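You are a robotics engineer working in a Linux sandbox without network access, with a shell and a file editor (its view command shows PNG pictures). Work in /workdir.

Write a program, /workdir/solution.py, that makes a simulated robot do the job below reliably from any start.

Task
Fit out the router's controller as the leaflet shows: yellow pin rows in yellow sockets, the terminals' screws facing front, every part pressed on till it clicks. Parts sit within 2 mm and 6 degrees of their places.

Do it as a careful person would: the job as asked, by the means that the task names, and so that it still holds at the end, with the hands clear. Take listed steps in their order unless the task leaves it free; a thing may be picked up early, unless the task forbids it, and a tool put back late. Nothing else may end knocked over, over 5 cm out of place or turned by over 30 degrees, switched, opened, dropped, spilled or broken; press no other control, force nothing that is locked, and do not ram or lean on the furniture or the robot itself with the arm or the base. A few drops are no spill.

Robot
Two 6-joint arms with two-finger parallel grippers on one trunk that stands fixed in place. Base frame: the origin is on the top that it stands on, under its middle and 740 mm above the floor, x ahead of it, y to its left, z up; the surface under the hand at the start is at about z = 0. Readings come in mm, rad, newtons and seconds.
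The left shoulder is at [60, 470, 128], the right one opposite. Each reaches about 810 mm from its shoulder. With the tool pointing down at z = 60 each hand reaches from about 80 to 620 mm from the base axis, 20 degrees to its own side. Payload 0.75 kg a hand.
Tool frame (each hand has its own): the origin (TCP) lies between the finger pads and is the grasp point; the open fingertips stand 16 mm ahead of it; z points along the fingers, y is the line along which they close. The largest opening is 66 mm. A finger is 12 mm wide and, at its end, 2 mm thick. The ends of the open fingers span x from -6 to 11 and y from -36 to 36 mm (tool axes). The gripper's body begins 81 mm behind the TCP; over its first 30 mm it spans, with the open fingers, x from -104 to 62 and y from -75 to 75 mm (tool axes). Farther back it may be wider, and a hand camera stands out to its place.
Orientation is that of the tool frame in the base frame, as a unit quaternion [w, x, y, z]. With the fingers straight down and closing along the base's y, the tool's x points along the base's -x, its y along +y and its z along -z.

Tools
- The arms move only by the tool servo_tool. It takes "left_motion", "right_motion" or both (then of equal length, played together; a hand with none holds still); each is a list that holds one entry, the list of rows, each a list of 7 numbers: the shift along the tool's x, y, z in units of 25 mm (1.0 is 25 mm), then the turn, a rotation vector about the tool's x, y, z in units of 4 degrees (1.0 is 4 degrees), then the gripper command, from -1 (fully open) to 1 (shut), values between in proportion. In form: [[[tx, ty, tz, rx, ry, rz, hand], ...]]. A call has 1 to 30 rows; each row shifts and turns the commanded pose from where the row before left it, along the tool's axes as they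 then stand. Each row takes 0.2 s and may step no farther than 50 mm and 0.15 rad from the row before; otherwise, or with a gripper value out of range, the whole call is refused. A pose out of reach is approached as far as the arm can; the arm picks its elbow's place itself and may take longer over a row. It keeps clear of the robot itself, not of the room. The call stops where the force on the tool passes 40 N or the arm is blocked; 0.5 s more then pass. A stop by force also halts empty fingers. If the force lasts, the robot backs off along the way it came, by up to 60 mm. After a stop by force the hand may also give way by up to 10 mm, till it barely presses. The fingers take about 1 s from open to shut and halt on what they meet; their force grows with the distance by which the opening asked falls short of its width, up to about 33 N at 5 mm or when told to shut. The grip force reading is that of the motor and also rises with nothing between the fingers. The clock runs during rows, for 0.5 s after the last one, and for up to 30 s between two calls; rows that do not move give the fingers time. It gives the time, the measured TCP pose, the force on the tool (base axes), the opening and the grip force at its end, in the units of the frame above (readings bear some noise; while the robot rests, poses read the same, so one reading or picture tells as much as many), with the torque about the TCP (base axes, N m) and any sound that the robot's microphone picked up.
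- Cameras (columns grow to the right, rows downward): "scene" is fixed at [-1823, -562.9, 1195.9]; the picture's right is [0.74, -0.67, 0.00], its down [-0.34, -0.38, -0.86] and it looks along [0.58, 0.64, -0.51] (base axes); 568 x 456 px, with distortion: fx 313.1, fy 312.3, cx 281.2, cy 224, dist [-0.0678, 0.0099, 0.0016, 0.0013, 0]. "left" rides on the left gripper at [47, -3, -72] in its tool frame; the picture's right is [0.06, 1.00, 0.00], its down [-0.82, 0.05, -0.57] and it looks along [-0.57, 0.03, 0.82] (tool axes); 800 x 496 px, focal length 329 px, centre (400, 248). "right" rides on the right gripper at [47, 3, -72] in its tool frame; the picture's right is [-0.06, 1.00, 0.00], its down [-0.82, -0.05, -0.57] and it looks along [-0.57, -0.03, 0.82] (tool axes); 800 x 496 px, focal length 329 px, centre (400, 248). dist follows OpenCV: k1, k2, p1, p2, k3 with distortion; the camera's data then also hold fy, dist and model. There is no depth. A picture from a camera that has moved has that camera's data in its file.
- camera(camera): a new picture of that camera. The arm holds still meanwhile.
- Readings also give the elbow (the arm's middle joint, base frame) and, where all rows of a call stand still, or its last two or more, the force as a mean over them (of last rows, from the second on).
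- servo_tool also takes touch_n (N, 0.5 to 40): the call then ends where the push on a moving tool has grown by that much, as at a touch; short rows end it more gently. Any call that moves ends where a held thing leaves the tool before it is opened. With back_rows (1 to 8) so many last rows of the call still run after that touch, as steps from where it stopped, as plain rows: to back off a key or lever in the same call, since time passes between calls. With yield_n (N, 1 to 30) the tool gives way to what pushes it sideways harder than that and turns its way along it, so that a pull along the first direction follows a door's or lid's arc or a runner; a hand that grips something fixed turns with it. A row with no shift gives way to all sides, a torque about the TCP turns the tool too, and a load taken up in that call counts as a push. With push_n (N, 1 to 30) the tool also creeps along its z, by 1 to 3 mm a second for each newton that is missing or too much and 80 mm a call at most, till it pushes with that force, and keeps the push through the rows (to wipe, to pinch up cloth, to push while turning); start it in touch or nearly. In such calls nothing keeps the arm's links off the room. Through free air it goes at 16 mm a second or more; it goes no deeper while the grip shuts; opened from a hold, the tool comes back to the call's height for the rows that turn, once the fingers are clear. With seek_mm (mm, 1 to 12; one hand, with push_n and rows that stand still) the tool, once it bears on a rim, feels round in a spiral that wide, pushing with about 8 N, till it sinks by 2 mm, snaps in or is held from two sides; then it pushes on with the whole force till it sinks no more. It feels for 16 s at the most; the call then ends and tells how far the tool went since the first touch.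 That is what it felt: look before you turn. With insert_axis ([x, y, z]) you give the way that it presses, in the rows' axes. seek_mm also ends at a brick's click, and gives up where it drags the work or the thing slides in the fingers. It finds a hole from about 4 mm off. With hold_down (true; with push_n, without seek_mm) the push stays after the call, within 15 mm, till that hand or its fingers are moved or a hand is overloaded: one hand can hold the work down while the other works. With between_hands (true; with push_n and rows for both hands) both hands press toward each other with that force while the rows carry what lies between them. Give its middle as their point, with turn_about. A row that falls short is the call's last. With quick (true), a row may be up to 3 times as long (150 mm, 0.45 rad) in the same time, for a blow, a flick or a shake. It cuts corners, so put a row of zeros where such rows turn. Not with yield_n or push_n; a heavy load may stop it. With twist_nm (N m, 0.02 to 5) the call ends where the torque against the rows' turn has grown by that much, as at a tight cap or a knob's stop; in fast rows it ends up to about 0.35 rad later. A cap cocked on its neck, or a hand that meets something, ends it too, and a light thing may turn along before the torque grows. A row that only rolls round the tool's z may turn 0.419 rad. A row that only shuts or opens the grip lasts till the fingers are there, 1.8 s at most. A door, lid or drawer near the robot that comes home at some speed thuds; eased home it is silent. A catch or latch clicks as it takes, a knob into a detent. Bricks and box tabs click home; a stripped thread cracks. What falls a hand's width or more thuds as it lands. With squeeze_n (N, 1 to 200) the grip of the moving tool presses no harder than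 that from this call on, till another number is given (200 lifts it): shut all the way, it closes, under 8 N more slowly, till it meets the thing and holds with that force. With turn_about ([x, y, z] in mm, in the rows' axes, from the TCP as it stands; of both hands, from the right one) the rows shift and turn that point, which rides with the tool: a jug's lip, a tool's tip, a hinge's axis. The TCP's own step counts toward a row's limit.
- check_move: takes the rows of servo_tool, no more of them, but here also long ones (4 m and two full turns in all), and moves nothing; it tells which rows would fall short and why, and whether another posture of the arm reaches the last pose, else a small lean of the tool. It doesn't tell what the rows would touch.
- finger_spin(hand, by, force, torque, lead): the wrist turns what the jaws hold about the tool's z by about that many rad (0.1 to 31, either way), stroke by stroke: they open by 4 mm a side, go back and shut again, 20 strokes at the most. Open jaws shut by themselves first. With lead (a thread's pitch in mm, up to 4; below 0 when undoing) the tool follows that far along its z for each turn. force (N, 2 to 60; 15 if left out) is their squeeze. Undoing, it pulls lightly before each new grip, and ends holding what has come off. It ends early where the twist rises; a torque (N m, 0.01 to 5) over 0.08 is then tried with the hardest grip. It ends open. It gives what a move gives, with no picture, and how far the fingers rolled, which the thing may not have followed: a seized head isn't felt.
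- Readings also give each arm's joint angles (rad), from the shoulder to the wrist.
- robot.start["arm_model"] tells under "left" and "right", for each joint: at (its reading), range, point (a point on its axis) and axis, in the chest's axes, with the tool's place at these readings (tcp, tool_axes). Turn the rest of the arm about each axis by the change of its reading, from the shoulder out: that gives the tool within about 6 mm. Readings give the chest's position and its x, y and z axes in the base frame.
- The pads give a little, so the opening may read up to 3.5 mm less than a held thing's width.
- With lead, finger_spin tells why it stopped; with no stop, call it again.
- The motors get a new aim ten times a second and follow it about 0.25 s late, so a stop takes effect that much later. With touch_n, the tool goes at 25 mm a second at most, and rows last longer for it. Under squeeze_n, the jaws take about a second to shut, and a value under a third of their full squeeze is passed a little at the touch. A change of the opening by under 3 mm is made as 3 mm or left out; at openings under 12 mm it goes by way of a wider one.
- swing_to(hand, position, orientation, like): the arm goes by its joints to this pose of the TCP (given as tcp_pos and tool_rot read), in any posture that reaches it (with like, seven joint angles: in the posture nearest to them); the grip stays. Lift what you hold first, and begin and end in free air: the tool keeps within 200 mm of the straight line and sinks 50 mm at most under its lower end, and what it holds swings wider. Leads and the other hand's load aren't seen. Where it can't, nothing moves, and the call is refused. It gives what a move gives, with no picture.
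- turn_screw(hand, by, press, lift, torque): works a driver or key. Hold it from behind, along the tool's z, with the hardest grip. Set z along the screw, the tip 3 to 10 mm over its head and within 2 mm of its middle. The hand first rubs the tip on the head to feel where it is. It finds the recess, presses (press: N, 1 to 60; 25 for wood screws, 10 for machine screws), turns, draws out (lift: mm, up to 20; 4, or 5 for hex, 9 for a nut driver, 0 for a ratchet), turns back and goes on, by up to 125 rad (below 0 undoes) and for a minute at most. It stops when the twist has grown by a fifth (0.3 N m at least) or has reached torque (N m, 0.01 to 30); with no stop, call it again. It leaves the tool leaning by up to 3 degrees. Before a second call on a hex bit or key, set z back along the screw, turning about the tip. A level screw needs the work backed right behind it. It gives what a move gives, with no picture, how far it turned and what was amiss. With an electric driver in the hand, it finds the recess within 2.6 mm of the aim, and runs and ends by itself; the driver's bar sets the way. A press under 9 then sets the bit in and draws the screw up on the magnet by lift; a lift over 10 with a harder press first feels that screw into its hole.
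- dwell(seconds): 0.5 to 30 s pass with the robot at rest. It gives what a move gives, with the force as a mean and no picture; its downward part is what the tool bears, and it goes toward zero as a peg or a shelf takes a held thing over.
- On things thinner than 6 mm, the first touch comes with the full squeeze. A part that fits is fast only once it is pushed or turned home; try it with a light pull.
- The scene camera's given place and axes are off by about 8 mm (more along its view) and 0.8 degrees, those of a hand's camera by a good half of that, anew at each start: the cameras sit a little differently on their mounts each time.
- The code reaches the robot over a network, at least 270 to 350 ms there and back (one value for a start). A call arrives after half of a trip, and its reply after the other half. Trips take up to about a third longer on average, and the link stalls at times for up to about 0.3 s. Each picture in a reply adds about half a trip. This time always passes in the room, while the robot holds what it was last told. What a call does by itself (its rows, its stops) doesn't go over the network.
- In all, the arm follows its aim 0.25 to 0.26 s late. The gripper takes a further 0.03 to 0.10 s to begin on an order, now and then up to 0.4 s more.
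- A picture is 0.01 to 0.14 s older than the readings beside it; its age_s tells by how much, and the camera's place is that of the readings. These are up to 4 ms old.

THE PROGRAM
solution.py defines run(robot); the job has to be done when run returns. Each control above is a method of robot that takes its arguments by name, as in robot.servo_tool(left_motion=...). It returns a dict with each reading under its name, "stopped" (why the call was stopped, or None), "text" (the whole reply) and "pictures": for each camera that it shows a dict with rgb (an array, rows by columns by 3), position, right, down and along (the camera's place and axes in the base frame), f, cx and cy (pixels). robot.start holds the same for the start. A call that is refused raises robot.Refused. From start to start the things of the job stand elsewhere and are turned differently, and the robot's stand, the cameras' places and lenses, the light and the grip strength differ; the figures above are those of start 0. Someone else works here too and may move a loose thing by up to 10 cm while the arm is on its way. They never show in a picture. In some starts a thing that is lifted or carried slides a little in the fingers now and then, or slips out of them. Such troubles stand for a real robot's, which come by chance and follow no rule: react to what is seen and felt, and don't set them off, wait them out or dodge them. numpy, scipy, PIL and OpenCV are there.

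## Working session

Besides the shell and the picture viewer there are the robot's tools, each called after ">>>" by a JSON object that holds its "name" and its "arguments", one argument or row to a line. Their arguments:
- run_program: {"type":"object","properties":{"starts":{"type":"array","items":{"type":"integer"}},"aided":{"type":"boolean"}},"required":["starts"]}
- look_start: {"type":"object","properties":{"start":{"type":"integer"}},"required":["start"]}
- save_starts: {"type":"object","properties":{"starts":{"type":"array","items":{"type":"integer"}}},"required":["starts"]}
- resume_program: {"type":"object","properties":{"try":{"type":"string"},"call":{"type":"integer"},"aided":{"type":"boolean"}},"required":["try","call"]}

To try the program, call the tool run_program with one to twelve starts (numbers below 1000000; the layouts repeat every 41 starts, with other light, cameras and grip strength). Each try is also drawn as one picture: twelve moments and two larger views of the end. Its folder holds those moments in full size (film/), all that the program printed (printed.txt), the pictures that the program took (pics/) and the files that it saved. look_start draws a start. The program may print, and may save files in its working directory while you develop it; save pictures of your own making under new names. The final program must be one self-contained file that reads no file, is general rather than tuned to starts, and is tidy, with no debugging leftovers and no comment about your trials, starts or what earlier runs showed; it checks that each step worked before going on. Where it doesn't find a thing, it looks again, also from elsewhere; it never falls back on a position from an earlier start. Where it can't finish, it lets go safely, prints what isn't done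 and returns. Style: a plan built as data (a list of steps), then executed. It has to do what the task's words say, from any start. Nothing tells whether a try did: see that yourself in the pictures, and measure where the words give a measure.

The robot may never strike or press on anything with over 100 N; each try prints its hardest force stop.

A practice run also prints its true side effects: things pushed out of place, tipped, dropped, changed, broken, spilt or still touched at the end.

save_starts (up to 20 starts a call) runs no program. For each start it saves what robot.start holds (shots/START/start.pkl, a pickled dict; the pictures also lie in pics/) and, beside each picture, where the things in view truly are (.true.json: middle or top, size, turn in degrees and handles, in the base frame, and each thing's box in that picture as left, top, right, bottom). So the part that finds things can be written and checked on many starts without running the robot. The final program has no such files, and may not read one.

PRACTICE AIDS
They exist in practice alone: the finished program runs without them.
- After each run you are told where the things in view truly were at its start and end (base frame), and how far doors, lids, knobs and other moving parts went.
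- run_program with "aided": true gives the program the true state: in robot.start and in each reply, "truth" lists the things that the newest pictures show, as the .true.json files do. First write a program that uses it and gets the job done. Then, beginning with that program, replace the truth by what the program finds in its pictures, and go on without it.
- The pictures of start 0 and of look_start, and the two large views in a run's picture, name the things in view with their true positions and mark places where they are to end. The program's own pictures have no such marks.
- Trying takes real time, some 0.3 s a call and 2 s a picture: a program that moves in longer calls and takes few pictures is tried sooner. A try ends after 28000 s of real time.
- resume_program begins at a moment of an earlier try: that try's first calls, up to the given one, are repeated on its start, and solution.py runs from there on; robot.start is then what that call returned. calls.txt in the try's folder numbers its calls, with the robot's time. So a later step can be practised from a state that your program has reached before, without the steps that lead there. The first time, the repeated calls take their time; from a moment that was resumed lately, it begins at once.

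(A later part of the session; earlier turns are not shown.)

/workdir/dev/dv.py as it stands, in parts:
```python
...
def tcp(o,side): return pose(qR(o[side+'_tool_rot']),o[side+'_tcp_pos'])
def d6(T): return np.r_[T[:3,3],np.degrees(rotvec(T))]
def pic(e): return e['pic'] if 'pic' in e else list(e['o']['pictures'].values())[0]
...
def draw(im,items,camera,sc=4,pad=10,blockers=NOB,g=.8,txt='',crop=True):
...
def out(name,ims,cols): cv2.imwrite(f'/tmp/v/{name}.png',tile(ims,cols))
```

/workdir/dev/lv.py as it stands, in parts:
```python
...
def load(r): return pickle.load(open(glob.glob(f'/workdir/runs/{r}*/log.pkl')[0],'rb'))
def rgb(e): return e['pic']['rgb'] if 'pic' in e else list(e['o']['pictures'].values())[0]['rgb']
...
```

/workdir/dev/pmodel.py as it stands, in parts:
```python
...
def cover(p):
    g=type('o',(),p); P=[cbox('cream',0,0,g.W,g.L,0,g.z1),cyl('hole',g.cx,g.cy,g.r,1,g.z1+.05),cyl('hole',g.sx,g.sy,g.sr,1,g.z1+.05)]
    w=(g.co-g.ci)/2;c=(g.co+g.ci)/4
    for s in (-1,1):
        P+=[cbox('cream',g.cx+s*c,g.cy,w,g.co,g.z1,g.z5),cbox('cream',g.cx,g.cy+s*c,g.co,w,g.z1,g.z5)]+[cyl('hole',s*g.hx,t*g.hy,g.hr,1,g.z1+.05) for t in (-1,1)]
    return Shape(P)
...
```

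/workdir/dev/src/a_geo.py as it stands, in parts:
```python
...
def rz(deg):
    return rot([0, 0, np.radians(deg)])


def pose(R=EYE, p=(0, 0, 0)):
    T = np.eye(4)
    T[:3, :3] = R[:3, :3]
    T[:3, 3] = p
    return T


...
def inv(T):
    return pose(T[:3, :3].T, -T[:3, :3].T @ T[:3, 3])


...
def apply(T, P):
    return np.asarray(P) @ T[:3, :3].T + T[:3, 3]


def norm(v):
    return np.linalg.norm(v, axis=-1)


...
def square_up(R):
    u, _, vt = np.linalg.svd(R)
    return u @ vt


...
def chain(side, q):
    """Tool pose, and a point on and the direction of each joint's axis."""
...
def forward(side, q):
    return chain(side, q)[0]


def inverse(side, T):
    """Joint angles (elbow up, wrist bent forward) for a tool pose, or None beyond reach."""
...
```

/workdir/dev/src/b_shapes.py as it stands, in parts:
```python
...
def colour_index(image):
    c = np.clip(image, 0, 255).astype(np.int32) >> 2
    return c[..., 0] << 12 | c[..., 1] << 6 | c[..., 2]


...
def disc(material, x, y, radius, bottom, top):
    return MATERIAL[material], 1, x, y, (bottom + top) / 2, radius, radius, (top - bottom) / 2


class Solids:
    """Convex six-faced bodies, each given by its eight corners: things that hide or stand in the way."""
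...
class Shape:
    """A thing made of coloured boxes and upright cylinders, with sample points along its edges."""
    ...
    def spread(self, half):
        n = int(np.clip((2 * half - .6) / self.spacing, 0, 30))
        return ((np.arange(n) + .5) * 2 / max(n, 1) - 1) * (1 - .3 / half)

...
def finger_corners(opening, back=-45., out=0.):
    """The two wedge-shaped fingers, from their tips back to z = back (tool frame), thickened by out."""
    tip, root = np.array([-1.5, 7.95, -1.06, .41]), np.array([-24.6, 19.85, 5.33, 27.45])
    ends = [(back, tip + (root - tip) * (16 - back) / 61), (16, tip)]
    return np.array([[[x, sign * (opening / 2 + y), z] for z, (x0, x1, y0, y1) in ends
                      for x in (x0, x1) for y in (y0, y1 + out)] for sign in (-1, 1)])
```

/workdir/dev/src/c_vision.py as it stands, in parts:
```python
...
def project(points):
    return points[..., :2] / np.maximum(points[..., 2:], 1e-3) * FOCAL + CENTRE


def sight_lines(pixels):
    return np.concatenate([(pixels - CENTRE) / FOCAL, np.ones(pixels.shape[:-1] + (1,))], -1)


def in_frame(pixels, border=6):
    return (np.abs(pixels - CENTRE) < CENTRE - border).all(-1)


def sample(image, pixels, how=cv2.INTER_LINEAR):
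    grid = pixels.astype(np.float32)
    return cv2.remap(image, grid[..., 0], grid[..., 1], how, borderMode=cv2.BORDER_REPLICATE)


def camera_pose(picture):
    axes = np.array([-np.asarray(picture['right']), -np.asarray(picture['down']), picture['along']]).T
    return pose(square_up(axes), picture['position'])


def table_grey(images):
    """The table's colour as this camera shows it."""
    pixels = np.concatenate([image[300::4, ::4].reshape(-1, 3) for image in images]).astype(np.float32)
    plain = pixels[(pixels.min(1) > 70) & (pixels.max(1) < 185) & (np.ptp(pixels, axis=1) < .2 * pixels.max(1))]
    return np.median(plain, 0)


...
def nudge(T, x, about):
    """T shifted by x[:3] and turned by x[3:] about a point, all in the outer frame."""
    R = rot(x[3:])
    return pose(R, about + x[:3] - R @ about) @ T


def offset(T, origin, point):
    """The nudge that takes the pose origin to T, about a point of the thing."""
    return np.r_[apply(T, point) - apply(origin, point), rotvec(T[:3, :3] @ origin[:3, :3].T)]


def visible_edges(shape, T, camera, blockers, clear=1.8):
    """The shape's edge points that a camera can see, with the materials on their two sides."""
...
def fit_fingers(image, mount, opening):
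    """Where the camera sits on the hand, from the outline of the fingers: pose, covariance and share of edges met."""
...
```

View /tmp/v/a.png

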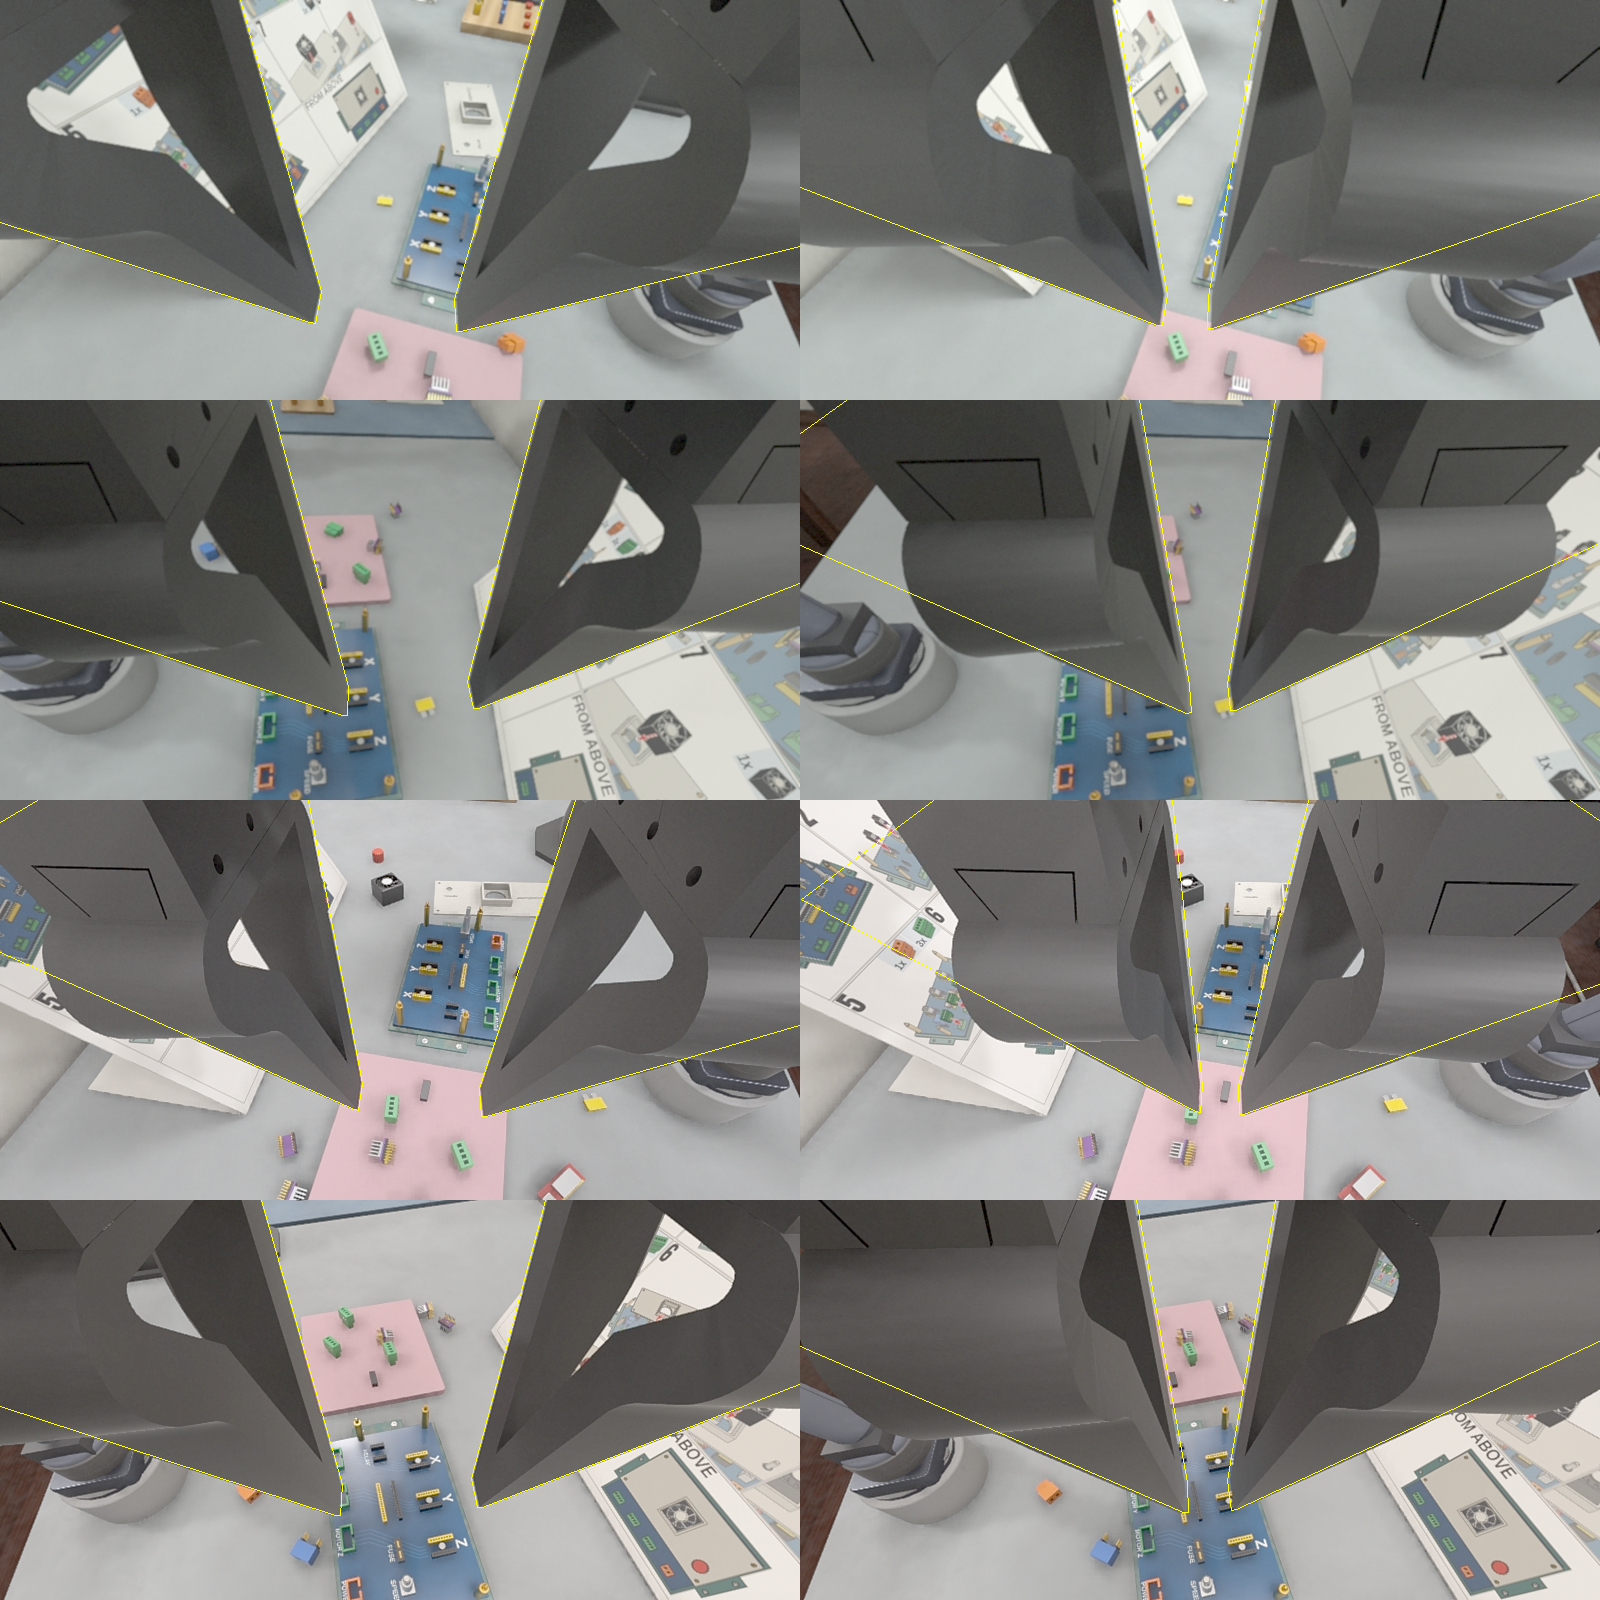

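```bash
cd /workdir/dev/src; cat > d_models.py <<'E'


# ---------------------------------------------------------------- the kit (board frame: x away from the robot, y left)

def board_pieces():
    pieces = [box('board', 0, 0, 123.9, 189.9, 4.4, 10), box('teal', 0, 0, 133.5, 199.4, 0, 4.4),
              box('teal', 0, 0, 59.3, 228, 0, 2.5), box('black', -5, -41, 6.3, 21.1, 10, 18.1),
              box('metal', -5, -74, 11.8, 11.8, 10, 21.5), disc('metal', -5, -74, 4.45, 21.5, 44.9),
              disc('metal', -5, -74, 3, 44.9, 57.6)]
    for y in (46, 0, -46):
        pieces += [box('yellow', 34, y + 6.35, 23, 4.1, 10, 18.1), box('black', 34, y - 6.35, 23, 4.1, 10, 18.1),
                   disc('metal', 34, y, 2.85, 10, 15.9)]
    for side, colour in ((-1, 'yellow'), (1, 'black')):
        pieces += [box(colour, -5 + side * 7.62, 8, 4.1, 40.8, 10, 18.1),
                   box('black', -5, 66 + side * 7.62, 15.3, 4.1, 10, 18.1)]
        for x in (-21, 53):
            pieces += [disc('gold', x, side * 91, 3.9, 10, 41.2), disc('gold', x, side * 91, 2.1, 41.2, 47.1)]
    for y, long, colour in ((68, 24.35, 'green'), (24, 24.35, 'green'), (-20, 24.35, 'green'), (-66, 18.35, 'orange')):
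        pieces.append(box(colour, -55.2, y, 1.8, long, 10, 18.6))
        for side in (-1, 1):
            pieces += [box(colour, -50, y + side * (long / 2 - .9), 12.2, 1.8, 10, 18.6),
                       box(colour, -44.8, y + side * (long / 4 + 1.03), 1.8, long / 2 - 2.06, 10, 18.6)]
    return pieces


BOARD = Shape(board_pieces(), 2.)
MAT = Shape([box('mat', 0, 0, 150, 150, 0, 10)], 4.)
E
cat > e_find.py <<'E'


# ---------------------------------------------------------------- finding things in a picture

class Shot:
    """A picture from one hand's camera, with that arm's joint readings."""

    def __init__(self, side, q, opening, rgb):
        self.side, self.q, self.opening, self.rgb = side, q, opening, rgb
        self.image = self.index = self.tool = self.camera = self.fingers = None

    def develop(self, grey):
        self.image = cv2.GaussianBlur(self.rgb.astype(np.float32) * (128 / grey).astype(np.float32), (0, 0), .6)
        self.index = colour_index(self.image)

    def place(self, tool, mount):
        self.tool, self.camera = tool, tool @ mount
        self.fingers = apply(tool, finger_outline(self.opening))

    def suits(self, *materials):
        return np.max([SUITS[MATERIAL[m]] for m in materials], 0)[self.index]

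    def pixels(self, points):
        return project(apply(inv(self.camera), points))

    def ground(self, pixels, height):
        """Where the sight lines through these pixels meet a level plane."""
        rays = sight_lines(np.asarray(pixels, float)) @ self.camera[:3, :3].T
        return self.camera[:3, 3] + rays * (height - self.camera[2, 3]) / np.minimum(rays[..., 2:], -.05)

    def covered(self, corners, grow=0):
        """Mask of the pixels that these bodies cover."""
        mask = np.zeros((HEIGHT, WIDTH), np.uint8)
        for body in apply(inv(self.camera), np.reshape(corners, (-1, 8, 3))):
            front, behind = body[body[:, 2] > 3], body[body[:, 2] <= 3]
            if len(front):
                cuts = [a + (b - a) * (a[2] - 3) / (a[2] - b[2]) for a in front for b in behind]
                outline = np.clip(project(np.array([*front, *cuts])), -2e4, 2e4).round().astype(np.int32)
                cv2.fillConvexPoly(mask, cv2.convexHull(outline), 1)
        return cv2.dilate(mask, np.ones((2 * grow + 1, 2 * grow + 1), np.uint8)) > 0


def finger_outline(opening):
    knuckles = [[-2, side * (opening / 2 + 15.5), -52] + CORNERS * [24, 11.5, 14] for side in (-1, 1)]
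    return np.concatenate([finger_corners(opening), knuckles])


def find_plate(shot, material, size, height, turns):
    """The best place for a level rectangle of one colour: its pose on the table, and how well it matches."""
    pitch, corner = 4., np.array([-100., -600.])
    grid = np.stack(np.meshgrid(np.arange(200), np.arange(300), indexing='ij'), -1) * pitch + corner
    points = apply(inv(shot.camera), np.dstack([grid, np.full(grid.shape[:2], height)]))
    at = project(points)
    seen = in_frame(at) & (points[..., 2] > 20) & (sample(shot.covered(shot.fingers, 3).astype(np.float32), at) < .1)
    plan = (2 * sample(cv2.blur(shot.suits(material), (3, 3)), at) - 1) * seen
    reach = int(norm(np.array(size)) / 2 / pitch) + 6
    cells = np.stack(np.meshgrid(*[np.arange(-reach, reach + 1)] * 2, indexing='ij'), -1) * pitch
    best = (-1., None)
    for turn in turns:
        outside = (np.abs(cells @ rz(turn)[:2, :2]) - np.array(size) / 2).max(2)
        inner, ring = outside < 0, (outside > 0) & (outside < 20)
        score = cv2.filter2D(plan.astype(np.float32), -1, (inner * 1. - ring) / (inner.sum() + ring.sum()),
                             borderType=cv2.BORDER_CONSTANT)
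        cell = np.unravel_index(score.argmax(), score.shape)
        if score[cell] > best[0]:
            best = (float(score[cell]), pose(rz(turn), (*grid[cell], 0)))
    return best[::-1]
E
cd ..; cat >> dv.py <<'E'
def session(run):
    "shots of a log, with mounts from the fingers"
    L=load(run);S=[];mounts={}
    for side in ('left','right'):
        P=[(i,e) for i,e in enumerate(L) if e['kind']=='camera' and e['side']==side]
        I=[rgb(e)[::-1,::-1] for i,e in P[:5]];g=table_grey(I);M=inv(tcp(P[0][1]['last'],side))@camera_pose(pic(P[0][1]))
        M=NOMINAL[side]
        im=cv2.GaussianBlur((np.max(I,0)*128./g).astype(np.float32),(0,0),.6);m,C,q=fit_fingers(im,M,P[0][1]['last'][side+'_opening']);mounts[side]=(m,C)
        for i,e in P:
            s=Shot(side,inverse(side,camera_pose(pic(e))@inv(M)),e['last'][side+'_opening'],rgb(e)[::-1,::-1]);s.develop(g);s.place(forward(side,s.q),m);s.i=i;s.e=e;s.grey=g;S.append(s)
    return S,mounts
NOMINAL={'right':pose(square_up(np.array([[.0598,.8166,-.5741],[-.9982,.0489,-.0345],[0,.5751,.8181]])),(47.3,2.8,-71.9)),'left':pose(square_up(np.array([[-.0579,.8157,-.5756],[-.9983,-.0476,.0331],[0,.5765,.8171]])),(47.3,-3.0,-71.4))}
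E
cat > t15.py <<'E'
from dv import *
for s in (0,2,3,4,5,6):
    L=load(f'007_start{s}')
    print(s,[d6(inv(NOMINAL[side])@inv(tcp(e['last'],side))@camera_pose(pic(e))).round(1) for side in ('left','right') for e in [[e for e in L if e['kind']=='camera' and e['side']==side][0]]])
ims=[];R={}
for s in (0,2,3,4,5,6):
    S,mounts=session(f'007_start{s}');R[s]=[]
    for sh in S:
        for nm,shape,args in (('board',BOARD,('board',(124,190),10,range(-24,25,4))),('mat',MAT,('mat',(150,150),10,range(-45,45,5)))):
            t=time.time();T,sc=find_plate(sh,*args)
            if sc<.3: continue
            T2,C,q=fit(shape,T,spread(15,3),sh.image,sh.camera,Solids(sh.fingers),(12,9,6,4,3,2,2))
            if s in(0,5):print(s,sh.i,sh.side,nm,round(sc,2),d6(T)[[0,1,5]],round(q,2),d6(T2),np.sqrt(np.diag(C))[:3],round(time.time()-t,2))
            R[s].append((nm,sh.i,sh.side,sh.q,inv(sh.camera)@T2,q,C,sh.camera))
            if s==5 and len(ims)<12: ims.append(draw(sh.image,[(shape,T2)],sh.camera,sc=1,crop=False,txt=f'{sh.i} {q:.2f}'))
    R[s]=(R[s],mounts)
out('a',ims[2:10],2);pickle.dump(R,open('/tmp/sight.pkl','wb'))
E
python3 t15.py
```

```text
0 [array([ 0.6,  0.2,  0.2, -0.2, -0.1, -0.2]), array([-1. , -0.3,  0.3, -0. ,  0. ,  0. ])]
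2 [array([-0.7, -0.4,  0.3, -0. , -0. , -0.1]), array([ 0.6, -1.2,  1. , -0.1,  0.1,  0. ])]
3 [array([ 0.6,  0.2,  0.2,  0. , -0. , -0.1]), array([ 1. ,  0.7, -0.1,  0.1, -0.1, -0.2])]
4 [array([-0.5, -2.1,  2.2, -0.1, -0.1, -0.3]), array([ 0.2, -0.1,  0.3, -0.2,  0.1,  0. ])]
5 [array([-0.6, -0.2, -0. , -0.1,  0. , -0. ]), array([ 0. , -0.2,  0.3,  0.2,  0.1,  0.1])]
6 [array([ 0.2,  0.3, -0. , -0.1, -0.1, -0.2]), array([-0.7,  0.9, -0.3,  0.1,  0.1,  0. ])]
0 5 left mat 0.36 [252. 208.   0.] 0.7 [252.47 206.28 -20.44   1.75   0.5   -1.17] [0.5  0.5  3.28] 0.1
0 8 left mat 0.55 [228. 200.   0.] 0.37 [228.55 195.83   5.54   0.1   -0.27  -0.8 ] [0.87 0.42 4.39] 0.1
0 11 left mat 0.58 [232. 204.   0.] 0.48 [231.79 201.82  -4.68   2.54   0.43  -2.06] [0.43 0.35 0.98] 0.1
0 14 left board 0.37 [228. -52.   0.] 0.7 [226.89 -56.42  -9.36   0.46  -3.7   -1.51] [0.09 0.36 0.49] 0.4
0 14 left mat 0.57 [248. 160.  -5.] 0.87 [241.67 172.89  28.09   0.46  -3.48  -1.59] [0.23 0.34 0.57] 0.1
0 17 left mat 0.56 [244. 160.  -5.] 0.88 [241.57 172.8   28.19   0.54  -3.34  -1.6 ] [0.24 0.35 0.57] 0.1
0 20 left mat 0.54 [240. 156. -10.] 0.87 [241.53 172.37  27.86   0.54  -3.3   -1.62] [0.25 0.39 0.6 ] 0.1
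0 23 left board 0.36 [228. -52.   0.] 0.68 [226.72 -56.58  -9.17   0.45  -3.67  -1.49] [0.09 0.37 0.5 ] 0.4
0 23 left mat 0.58 [244. 160.  -5.] 0.87 [241.57 172.32  27.91   0.48  -3.21  -1.59] [0.24 0.34 0.56] 0.1
0 71 left mat 0.56 [208. 164. -10.] 0.5 [212.87 150.52 -11.28  -3.23  -3.99  -2.01] [0.29 0.88 0.93] 0.1
0 74 left mat 0.36 [216. 200.   0.] 0.51 [217.08 196.14   3.58  -1.25   0.19  -2.99] [0.32 0.11 1.69] 0.1
0 79 left mat 0.5 [232. 196.   5.] 0.36 [234.37 199.88  10.01   0.67   4.91  -2.87] [0.43 0.09 0.17] 0.1
0 82 left mat 0.45 [244. 200.   0.] 0.63 [240.66 198.3   -3.96   1.2   -0.36  -2.03] [2.88 0.35 0.68] 0.1
0 90 left mat 0.57 [204. 144.  -5.] 0.49 [220.49 137.4   -6.5   -1.57  -2.63  -3.04] [0.45 0.49 0.61] 0.11
0 95 left mat 0.45 [236. 172.  -5.] 0.86 [236.52 180.     6.92   0.77  -3.25  -2.86] [0.09 0.87 0.46] 0.1
0 103 left board 0.49 [212. -52.  -4.] 0.75 [210.63 -59.44  -4.79  -0.13  -3.55  -2.8 ] [0.04 0.16 0.11] 0.38
0 103 left mat 0.52 [224. 156.   0.] 0.73 [222.78 160.24   0.63   0.49  -3.2   -3.11] [0.27 2.03 0.69] 0.1
0 106 left mat 0.52 [240. 156.  -5.] 0.65 [237.13 158.35   1.22  -1.41  -0.1   -3.96] [1.29 1.31 2.09] 0.1
0 111 left board 0.41 [224. -40.   0.] 0.72 [212.91 -55.19  -9.82   0.27  -3.61  -2.67] [0.05 0.14 0.11] 0.4
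0 111 left mat 0.4 [236. 156.   5.] 0.88 [236.54 170.45   8.83   0.38  -3.27  -2.81] [0.27 0.45 0.36] 0.09
0 114 left mat 0.35 [240. 156.   0.] 0.62 [241.32 159.94  -5.32  -0.71  -0.68  -3.2 ] [1.5  0.47 0.94] 0.1
0 122 left board 0.5 [212. -60.  -4.] 0.77 [211.85 -64.29  -1.19  -0.67  -3.12  -2.77] [0.07 0.13 0.12] 0.4
0 122 left mat 0.33 [228. 132. -25.] 0.19 [231.17 132.3    0.33   0.69  -0.81 -24.89] [0.65 1.11 2.95] 0.1
0 33 right board 0.49 [200. -76.  -4.] 0.68 [200.31 -70.    -9.67  -1.5    5.67  -2.72] [0.11 0.24 0.54] 0.41
0 33 right mat 0.37 [220. 124. -15.] 0.64 [217.05 126.22  15.53   6.3   -3.31 -10.06] [1.42 2.12 2.99] 0.1
0 39 right board 0.39 [204. -60.  -4.] 0.71 [201.47 -60.04   1.05  -0.98   5.44  -3.72] [0.08 0.15 0.32] 0.37
0 39 right mat 0.52 [232. 140.  -5.] 0.56 [236.55 174.24 -27.55  -0.19   5.24  -3.91] [0.85 4.5  4.3 ] 0.1
0 42 right board 0.43 [204. -60.  -4.] 0.73 [201.34 -59.92   1.17  -0.98   5.48  -3.74] [0.09 0.14 0.31] 0.32
0 42 right mat 0.36 [236. 140.  -5.] 0.58 [234.27 161.42 -18.08  -3.15   3.32  -4.15] [1.51 8.11 7.58] 0.1
0 45 right board 0.39 [208. -64.  -8.] 0.64 [201.38 -59.74   1.49  -0.72   5.49  -3.75] [0.14 0.16 0.43] 0.31
0 48 right board 0.39 [204. -60.  -4.] 0.7 [201.37 -59.99   0.9   -1.03   5.46  -3.72] [0.08 0.15 0.33] 0.37
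0 48 right mat 0.53 [232. 140.  -5.] 0.56 [236.04 171.52 -25.39  -0.62   5.06  -3.98] [1.22 6.47 6.18] 0.1
0 140 right board 0.53 [232. -56. -12.] 0.72 [228.89 -51.89   0.59   0.39   5.15  -5.52] [0.06 0.27 0.18] 0.4
0 140 right mat 0.35 [268. 132. -10.] 0.76 [269.71 177.82  -5.89   2.59   5.34  -4.96] [0.8  2.17 3.  ] 0.1
0 156 right board 0.33 [220. -48.  -8.] 0.75 [214.76 -51.35   7.53  -0.81   5.27  -5.28] [0.06 0.04 0.08] 0.26
0 156 right mat 0.49 [216. 172. -35.] 0.14 [211.05 184.73  -5.49  -1.43  -0.7  -32.58] [0.59 1.54 0.86] 0.1
5 5 left mat 0.55 [328. 164.   0.] 0.61 [333.88 158.64 -17.51  -0.54  -0.49  -0.33] [0.93 0.17 1.36] 0.11
5 8 left mat 0.58 [328. 164.   0.] 0.41 [339.01 159.6  -17.16   0.44   3.44  -0.48] [4.41 0.53 8.37] 0.11
5 11 left mat 0.45 [316. 124.   5.] 0.6 [312.32 150.72  30.23   0.69   0.71  -0.11] [0.2  1.34 1.18] 0.11
5 14 left board 0.57 [312. -84.   0.] 0.72 [313.49 -93.94  -7.37   0.97   1.17  -0.19] [0.11 0.4  0.45] 0.45
5 14 left mat 0.49 [316. 124.  -5.] 0.72 [313.93 139.95  30.16   0.93   0.99  -0.14] [0.11 0.56 0.7 ] 0.11
5 17 left board 0.58 [312. -84.   0.] 0.71 [313.75 -93.72  -7.2    1.02   1.22  -0.21] [0.11 0.4  0.45] 0.47
5 17 left mat 0.48 [324. 176. -20.] 0.11 [324.3  179.03  -3.44   0.05   0.62 -16.72] [0.81 0.84 2.13] 0.12
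5 20 left board 0.34 [312. -84.   0.] 0.74 [314.31 -95.48  -9.1    0.68   1.    -0.23] [0.22 0.89 1.01] 0.34
5 20 left mat 0.49 [324. 172. -10.] 0.82 [314.36 157.51  28.63   0.63  -0.64  -0.25] [0.16 0.25 2.68] 0.12
5 23 left board 0.57 [312. -84.   0.] 0.73 [313.65 -94.    -7.27   1.02   1.23  -0.21] [0.11 0.4  0.46] 0.49
5 23 left mat 0.49 [316. 124.  -5.] 0.74 [314.06 139.46  30.12   0.99   0.93  -0.15] [0.11 0.57 0.7 ] 0.12
5 55 left board 0.38 [312. -72.   0.] 0.75 [317.49 -96.76  -6.78   0.94   0.92   0.07] [0.06 0.24 0.13] 0.43
5 55 left mat 0.41 [316. 128.  -5.] 0.43 [317.15 126.6    2.97   0.96   0.93   0.04] [0.24 0.93 0.8 ] 0.13
5 58 left mat 0.51 [324. 160.  -5.] 0.37 [320.51 156.1    3.97  -0.69  -1.57  -1.5 ] [2.92 1.13 1.15] 0.11
5 63 left board 0.31 [320. -80.   0.] 0.72 [316.89 -97.2   -4.91   0.76   1.03   0.09] [0.07 0.25 0.12] 0.4
5 63 left mat 0.5 [336. 120.   0.] 0.45 [334.36 118.53  -3.7   -0.     1.38  -0.27] [0.27 4.29 1.21] 0.11
5 66 left mat 0.44 [336. 160.   0.] 0.73 [334.4  159.78  -2.95  -0.31   0.64  -0.47] [2.2  1.28 1.45] 0.1
5 71 left board 0.38 [316. -84.   0.] 0.78 [317.59 -96.09  -6.33   1.01   0.9    0.07] [0.05 0.25 0.16] 0.39
5 71 left mat 0.4 [316. 120.   0.] 0.69 [316.06 122.42  -0.73   0.03   0.57   0.31] [0.36 3.75 1.72] 0.1
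5 74 left mat 0.48 [320. 120.  -5.] 0.85 [314.07 127.67  11.38   0.85   0.42   0.16] [0.12 0.26 0.43] 0.11
5 79 left board 0.47 [316. -88.   0.] 0.8 [317.53 -96.1   -5.9    0.96   0.91   0.11] [0.04 0.14 0.1 ] 0.42
5 79 left mat 0.41 [316. 120.   0.] 0.7 [315.11 119.75  -3.42   0.06   0.34   0.44] [1.34 1.63 1.79] 0.1
5 82 left mat 0.47 [332. 120.   0.] 0.74 [331.32 121.01  -0.98   1.03   0.48   0.33] [10.88  3.38 10.1 ] 0.1
5 95 left board 0.37 [320. -88.   0.] 0.82 [318.08 -96.23  -4.48   1.05   0.9   -0.  ] [0.03 0.04 0.06] 0.36
5 98 left board 0.34 [312. -92.   0.] 0.85 [318.36 -94.65  -4.88   0.92   1.5   -0.05] [0.08 0.04 0.11] 0.29
5 30 right board 0.46 [ 320. -132.    4.] 0.77 [ 321.28 -122.49  -11.63   -3.82   -0.16    1.25] [0.06 0.09 0.26] 0.43
5 30 right mat 0.48 [328.  68.   0.] 0.91 [325.9   82.7   -4.6    1.69   3.07   3.6 ] [ 4.27  7.2  10.71] 0.11
5 33 right board 0.33 [ 320. -120.    4.] 0.74 [ 327.75 -118.89   -8.22   -3.36   -1.4     1.57] [0.38 0.15 0.71] 0.31
5 36 right board 0.34 [ 324. -132.    0.] 0.82 [ 322.62 -119.23  -13.8    -3.65   -0.95    1.31] [0.06 0.16 0.3 ] 0.42
5 36 right mat 0.37 [324.  64.   0.] 0.86 [327.19  82.02  -3.78   3.67  -1.13   1.2 ] [2.88 5.66 4.59] 0.1
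5 39 right board 0.56 [ 328. -120.    0.] 0.78 [ 327.77 -118.1    -5.31   -4.02   -1.01    1.42] [0.07 0.05 0.2 ] 0.43
5 39 right mat 0.54 [324. 104.   5.] 0.84 [324.16  79.01  14.26   2.65   3.36   4.89] [0.96 1.37 1.48] 0.1
5 42 right board 0.5 [ 328. -120.    0.] 0.79 [ 327.81 -118.16   -5.24   -4.     -1.06    1.38] [0.08 0.05 0.2 ] 0.42
5 42 right mat 0.53 [324. 104.   5.] 0.9 [319.06  71.75  22.17   1.14   1.56   3.94] [0.59 1.14 1.23] 0.11
5 45 right board 0.39 [ 328. -120.    0.] 0.77 [ 327.87 -118.2    -5.22   -4.     -1.01    1.42] [0.09 0.05 0.23] 0.35
5 45 right mat 0.37 [340. 100.  15.] 0.65 [335.34  88.03   7.18   3.63   6.51  10.61] [1.63 5.69 6.27] 0.1
5 48 right board 0.56 [ 328. -120.    0.] 0.78 [ 328.04 -118.13   -5.13   -3.99   -1.07    1.43] [0.07 0.05 0.2 ] 0.41
5 48 right mat 0.53 [328. 104.   5.] 0.88 [319.8   72.67  21.35   1.37   1.69   4.13] [0.77 1.3  1.41] 0.11
5 108 right mat 0.37 [292.  16.   0.] 0.63 [284.64  27.23  -0.44  -2.02   1.71   3.27] [ 3.   11.87  4.34] 0.1
5 124 right mat 0.38 [308.  36.   0.] 0.64 [306.65  65.9  -10.57  -3.24  -0.01   2.99] [0.2  1.26 0.36] 0.1
5 137 right board 0.35 [ 316. -104.    4.] 0.85 [ 322.73 -105.28   -6.26   -3.31   -1.01    2.86] [0.08 0.04 0.07] 0.37
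5 140 right mat 0.31 [304.  76.   5.] 0.67 [309.08  89.62  -3.9   -0.32  -1.11   3.41] [0.44 8.04 4.02] 0.1
5 153 right mat 0.47 [332. 104.   5.] 0.54 [330.39 107.77  -0.4   -2.49   0.29   3.49] [3.63 1.44 3.48] 0.1
```

View /tmp/v/a.png

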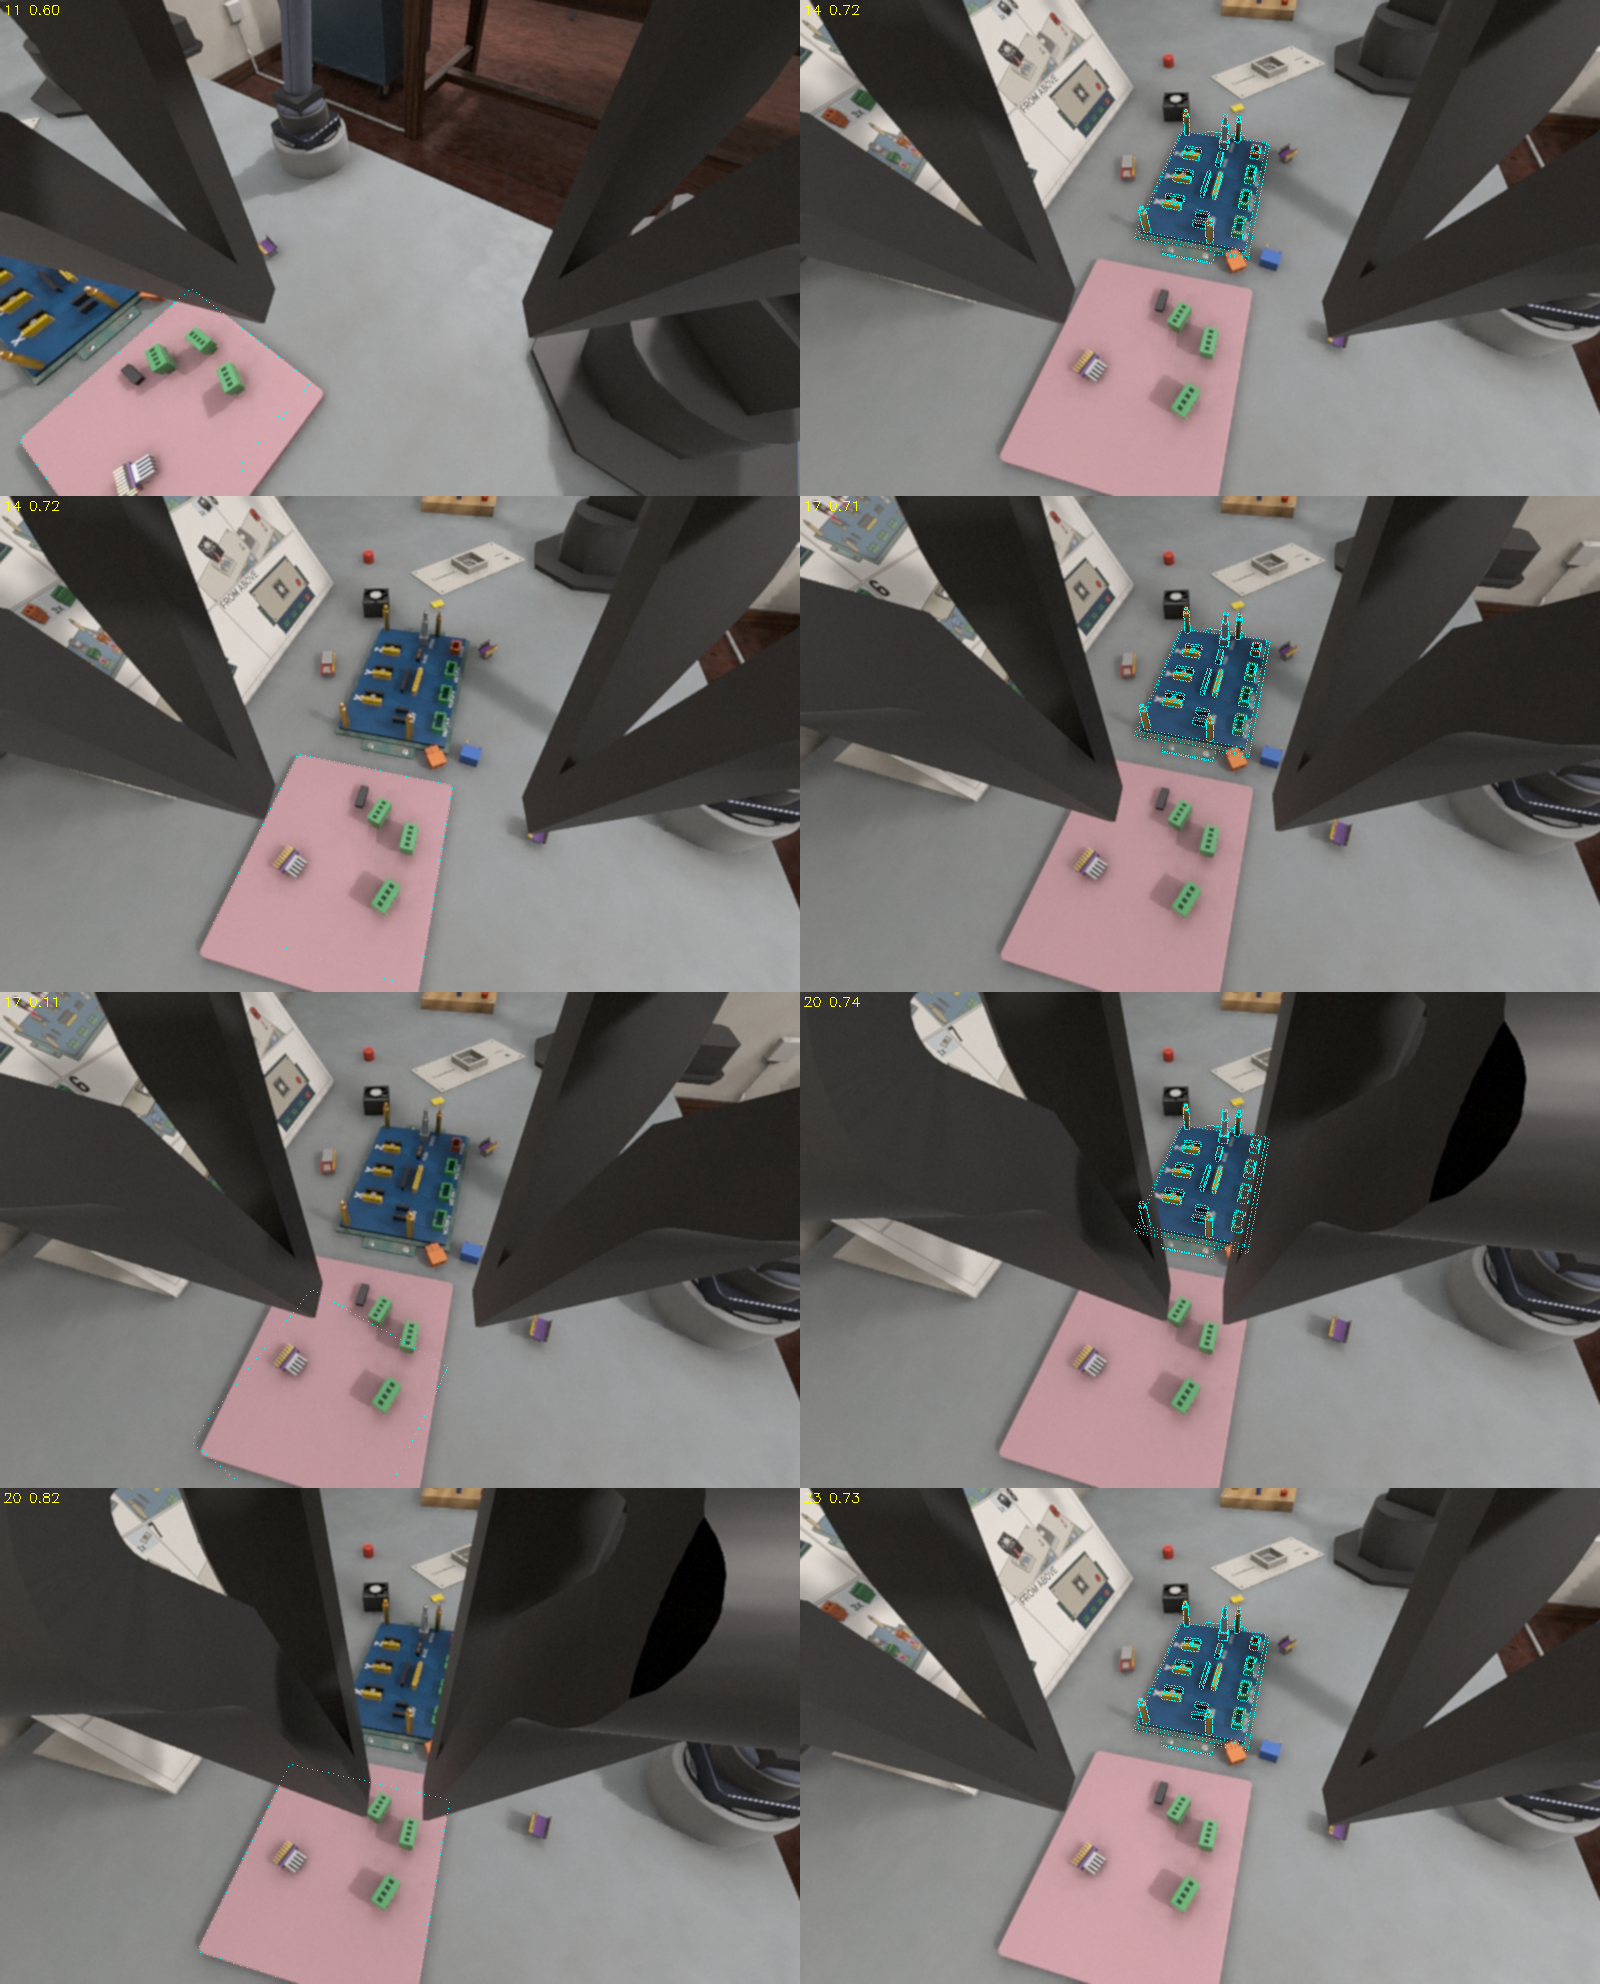

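```bash
cd /workdir/dev; cat > t16.py <<'E'
from dv import *
from scipy.optimize import least_squares
R=pickle.load(open('/tmp/sight.pkl','rb'))
def grav(side,q):
    T,P,A=chain(side,q); s,e,w=P[0],P[2],P[3]
    ms=[(0.8,s+(e-s)*.68,1),(.4,e+(w-e)*.35,2),(.4,e+(w-e)*.8,3),(.12,w+T[:3,2]*45,4),(.55,w+T[:3,2]*75-T[:3,0]*18,5)]
    return np.array([sum(A[j]@np.cross(c-P[j],[0,0,-9.81*m]) for m,c,k in ms if k>=j) for j in range(6)])/1000
def camf(x,side,q,M,g): return forward(side,q+x[:6]*.01+g*x[12:18]*.01)@nudge(M,x[6:12]*[1,1,1,.01,.01,.01],M[:3,3])
def solve(D,mounts,mode,B):
    G=[grav(d[0],d[1]) for d in D]
    def res(x,raw=False):
        Bd=pose(rz(x[38]),(x[36],x[37],0));r=[]
        for (side,q,V,W),g in zip(D,G):
            C=camf(x[0 if side=='left' else 18:],side,q,mounts[side][0],g*mode)
            e=offset(C@V,Bd,BOARD.middle);r.append(np.r_[e[:3],np.degrees(e[3:])] if raw else W@e)
        if raw: return np.array(r)
        for k,side in ((0,'left'),(18,'right')):
            r+=[x[k:k+6]/3,np.linalg.cholesky(np.linalg.inv(mounts[side][1]+spread(.2,.05))).T@(x[k+6:k+12]*[1,1,1,.01,.01,.01]),x[k+12:k+18]/[1,.5,.5,3,3,3]]
        return np.concatenate(r)
    x=np.zeros(39);x[36:]=B;o=least_squares(res,x,loss='soft_l1',f_scale=2);return o.x,res(o.x,True),2*o.cost
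CAL={}
for s,(S,mounts) in R.items():
    def W(C): return np.linalg.cholesky(np.linalg.inv(4*C+spread(.3,.06))).T
    D=[(side,q,V,W(C)) for nm,i,side,q,V,qq,C,cam in S if nm=='board' and qq>.6];B=np.mean([d6(cam@V)[[0,1,5]] for nm,i,side,q,V,qq,C,cam in S if nm=='board' and qq>.6],0)
    x,r,c=solve(D,mounts,0,B);shots,_=session(f'007_start{s}');D=[]
    for sh in shots:
        k=0 if sh.side=='left' else 18;sh.place(forward(sh.side,sh.q+x[k:k+6]*.01),mounts[sh.side][0]);Bd=pose(rz(x[38]),(x[36],x[37],0))
        if sh.e['tag']=='finger' or len(visible_edges(BOARD,Bd,sh.camera,Solids(sh.fingers))[0])<250: continue
        T,C,q=fit(BOARD,Bd,spread(8,2),sh.image,sh.camera,Solids(sh.fingers),(8,5,3,2,2))
        if q>.6: D.append((sh.side,sh.q,inv(sh.camera)@T,W(C)))
    for mode in (0,1):
        x,r,c=solve(D,mounts,mode,B);print(s,mode,len(D),'cost',round(c),'rms',r.std(0),'board',x[36:])
        for k in (0,18): print('     off',x[k:k+6],'mount',x[k+6:k+12],'flex',x[k+12:k+18] if mode else '')
        CAL[s,mode]=(x,mounts)
pickle.dump(CAL,open('cal7.pkl','wb'))
E
time python3 t16.py
```

```text
0 0 19 cost 145 rms [0.45 0.43 0.48 0.12 0.22 0.07] board [221.51 -49.3    1.17]
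     off [ 3.64 -1.1  -0.13 -4.39  4.2  -1.76] mount [ 1.45  0.42 -0.04  0.65 -0.79  0.31] flex 
     off [ 4.   -0.18  0.08 -6.97 -6.82 -4.68] mount [ 1.39 -0.03 -0.76 -0.16  0.01 -0.08] flex 
0 1 19 cost 116 rms [0.47 0.4  0.49 0.1  0.2  0.07] board [221.85 -49.92   1.14]
     off [ 3.64 -0.69 -0.22 -4.44  4.63 -1.77] mount [ 1.3   0.52  0.19  0.67 -1.25  0.33] flex [ 0.   -0.01 -0.14  6.14  2.53 -0.07]
     off [ 3.82 -0.58  1.49 -6.91 -6.59 -4.84] mount [ 1.02  0.1  -0.3  -0.05 -0.1  -0.02] flex [-0.    0.05 -0.45  2.35  2.72  0.31]
2 0 20 cost 67 rms [0.28 0.36 0.44 0.13 0.11 0.05] board [ 260.61 -101.6    -0.41]
     off [-2.3   0.14 -0.89  4.66  2.64  0.54] mount [ 0.7   0.15 -0.13  0.21 -0.06  0.12] flex 
     off [-1.51 -0.29 -0.61  1.89  5.73 -3.35] mount [ 1.3   0.06 -0.08 -0.01 -0.22 -0.01] flex 
2 1 20 cost 55 rms [0.24 0.38 0.43 0.12 0.12 0.05] board [ 260.75 -101.82   -0.45]
     off [-2.26  0.4  -0.92  4.61  2.94  0.66] mount [ 0.62  0.16  0.08  0.17 -0.39  0.09] flex [ 0.   -0.01 -0.11  3.92  2.5   0.1 ]
     off [-1.58 -0.37 -0.86  1.93  5.74 -3.36] mount [ 1.08  0.09  0.06  0.02 -0.44  0.01] flex [-0.    0.02  0.09  2.59  2.35  0.16]
3 0 22 cost 100 rms [0.29 0.34 0.46 0.1  0.13 0.03] board [270.73   1.4    0.3 ]
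     off [ 0.35 -0.4   0.38  0.22 -1.18 -1.29] mount [ 1.48 -0.04 -0.51  0.23 -0.48  0.11] flex 
     off [-0.83 -0.95  0.68  3.41 -3.39  1.39] mount [ 1.37 -0.37 -0.11 -0.31 -0.28 -0.18] flex 
3 1 22 cost 70 rms [0.25 0.36 0.31 0.11 0.11 0.03] board [269.79   1.41   0.23]
     off [ 0.12 -0.93  0.92  0.3  -0.85 -1.42] mount [ 1.46 -0.02  0.01  0.24 -0.56  0.11] flex [-0.    0.08 -0.19  0.57  0.25  0.19]
     off [-0.74 -1.35  1.17  3.55 -3.3   1.58] mount [ 0.97 -0.38  0.09 -0.32 -0.51 -0.18] flex [ 0.    0.05 -0.1   2.67  3.03  0.02]
4 0 19 cost 126 rms [0.42 0.34 0.45 0.16 0.25 0.05] board [267.55 -50.63   0.65]
     off [ 1.29 -0.87  0.27 -1.27  2.23 -1.38] mount [ 0.24  0.17 -0.21  0.24 -0.08  0.13] flex 
     off [ 3.41 -0.06 -1.32 -7.62 -0.15 -5.81] mount [ 0.97 -0.38  0.09 -0.32 -0.09 -0.19] flex 
4 1 19 cost 108 rms [0.35 0.33 0.44 0.15 0.23 0.04] board [268.01 -50.34   0.63]
     off [ 1.42 -0.71  0.92 -1.22  2.49 -1.24] mount [ 0.35  0.1  -0.05  0.21 -0.26  0.11] flex [ 0.   -0.01 -0.29  1.31  1.17  0.02]
     off [ 3.29  0.43 -1.89 -7.53 -0.04 -5.95] mount [ 0.77 -0.17  0.16 -0.2  -0.41 -0.12] flex [ 0.   -0.05  0.09  3.67  2.68  0.33]
5 0 22 cost 135 rms [0.37 0.53 0.64 0.11 0.18 0.05] board [323.53 -97.34   0.25]
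     off [ 0.22 -0.65  0.51  0.94 -2.03 -0.56] mount [ 1.13 -0.03 -0.04  0.14 -0.47  0.06] flex 
     off [-1.16 -0.58 -0.26  4.66 -3.03  1.34] mount [ 1.66 -0.25 -0.47 -0.24 -0.42 -0.12] flex 
5 1 22 cost 107 rms [0.35 0.43 0.51 0.13 0.19 0.06] board [323.2  -96.74   0.28]
     off [ 0.17 -1.25  0.91  1.01 -1.75 -0.71] mount [ 0.99 -0.01  0.24  0.18 -0.79  0.08] flex [ 0.    0.07 -0.09  2.45  2.    0.17]
     off [-1.04 -0.55 -0.23  4.7  -2.97  1.38] mount [ 1.3  -0.21 -0.06 -0.22 -0.53 -0.11] flex [-0.   -0.01 -0.05  1.85  2.3   0.19]
6 0 23 cost 139 rms [0.45 0.48 0.44 0.13 0.17 0.06] board [324.49  49.08   0.02]
     off [ 1.33 -0.47  0.2  -3.82 -3.72  7.53] mount [ 1.77  0.02 -1.37  0.16 -0.21  0.11] flex 
     off [-2.56 -2.24  1.85  5.95 -4.12  5.68] mount [ 0.45  0.01 -0.21 -0.17  0.21 -0.08] flex 
6 1 23 cost 116 rms [0.46 0.43 0.34 0.11 0.17 0.06] board [324.05  48.66  -0.01]
     off [ 1.16 -0.71  0.38 -3.78 -3.53  7.39] mount [ 1.68  0.11 -0.55  0.19 -0.29  0.14] flex [ 0.    0.03 -0.1   0.63  1.2   0.45]
     off [-2.41 -2.74  3.2   5.75 -3.77  5.99] mount [ 0.43 -0.18 -0.08 -0.36  0.   -0.19] flex [ 0.    0.11 -0.47  0.66  3.2   0.13]
real	1m4.752s
user	1m3.123s
sys	0m0.579s
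```

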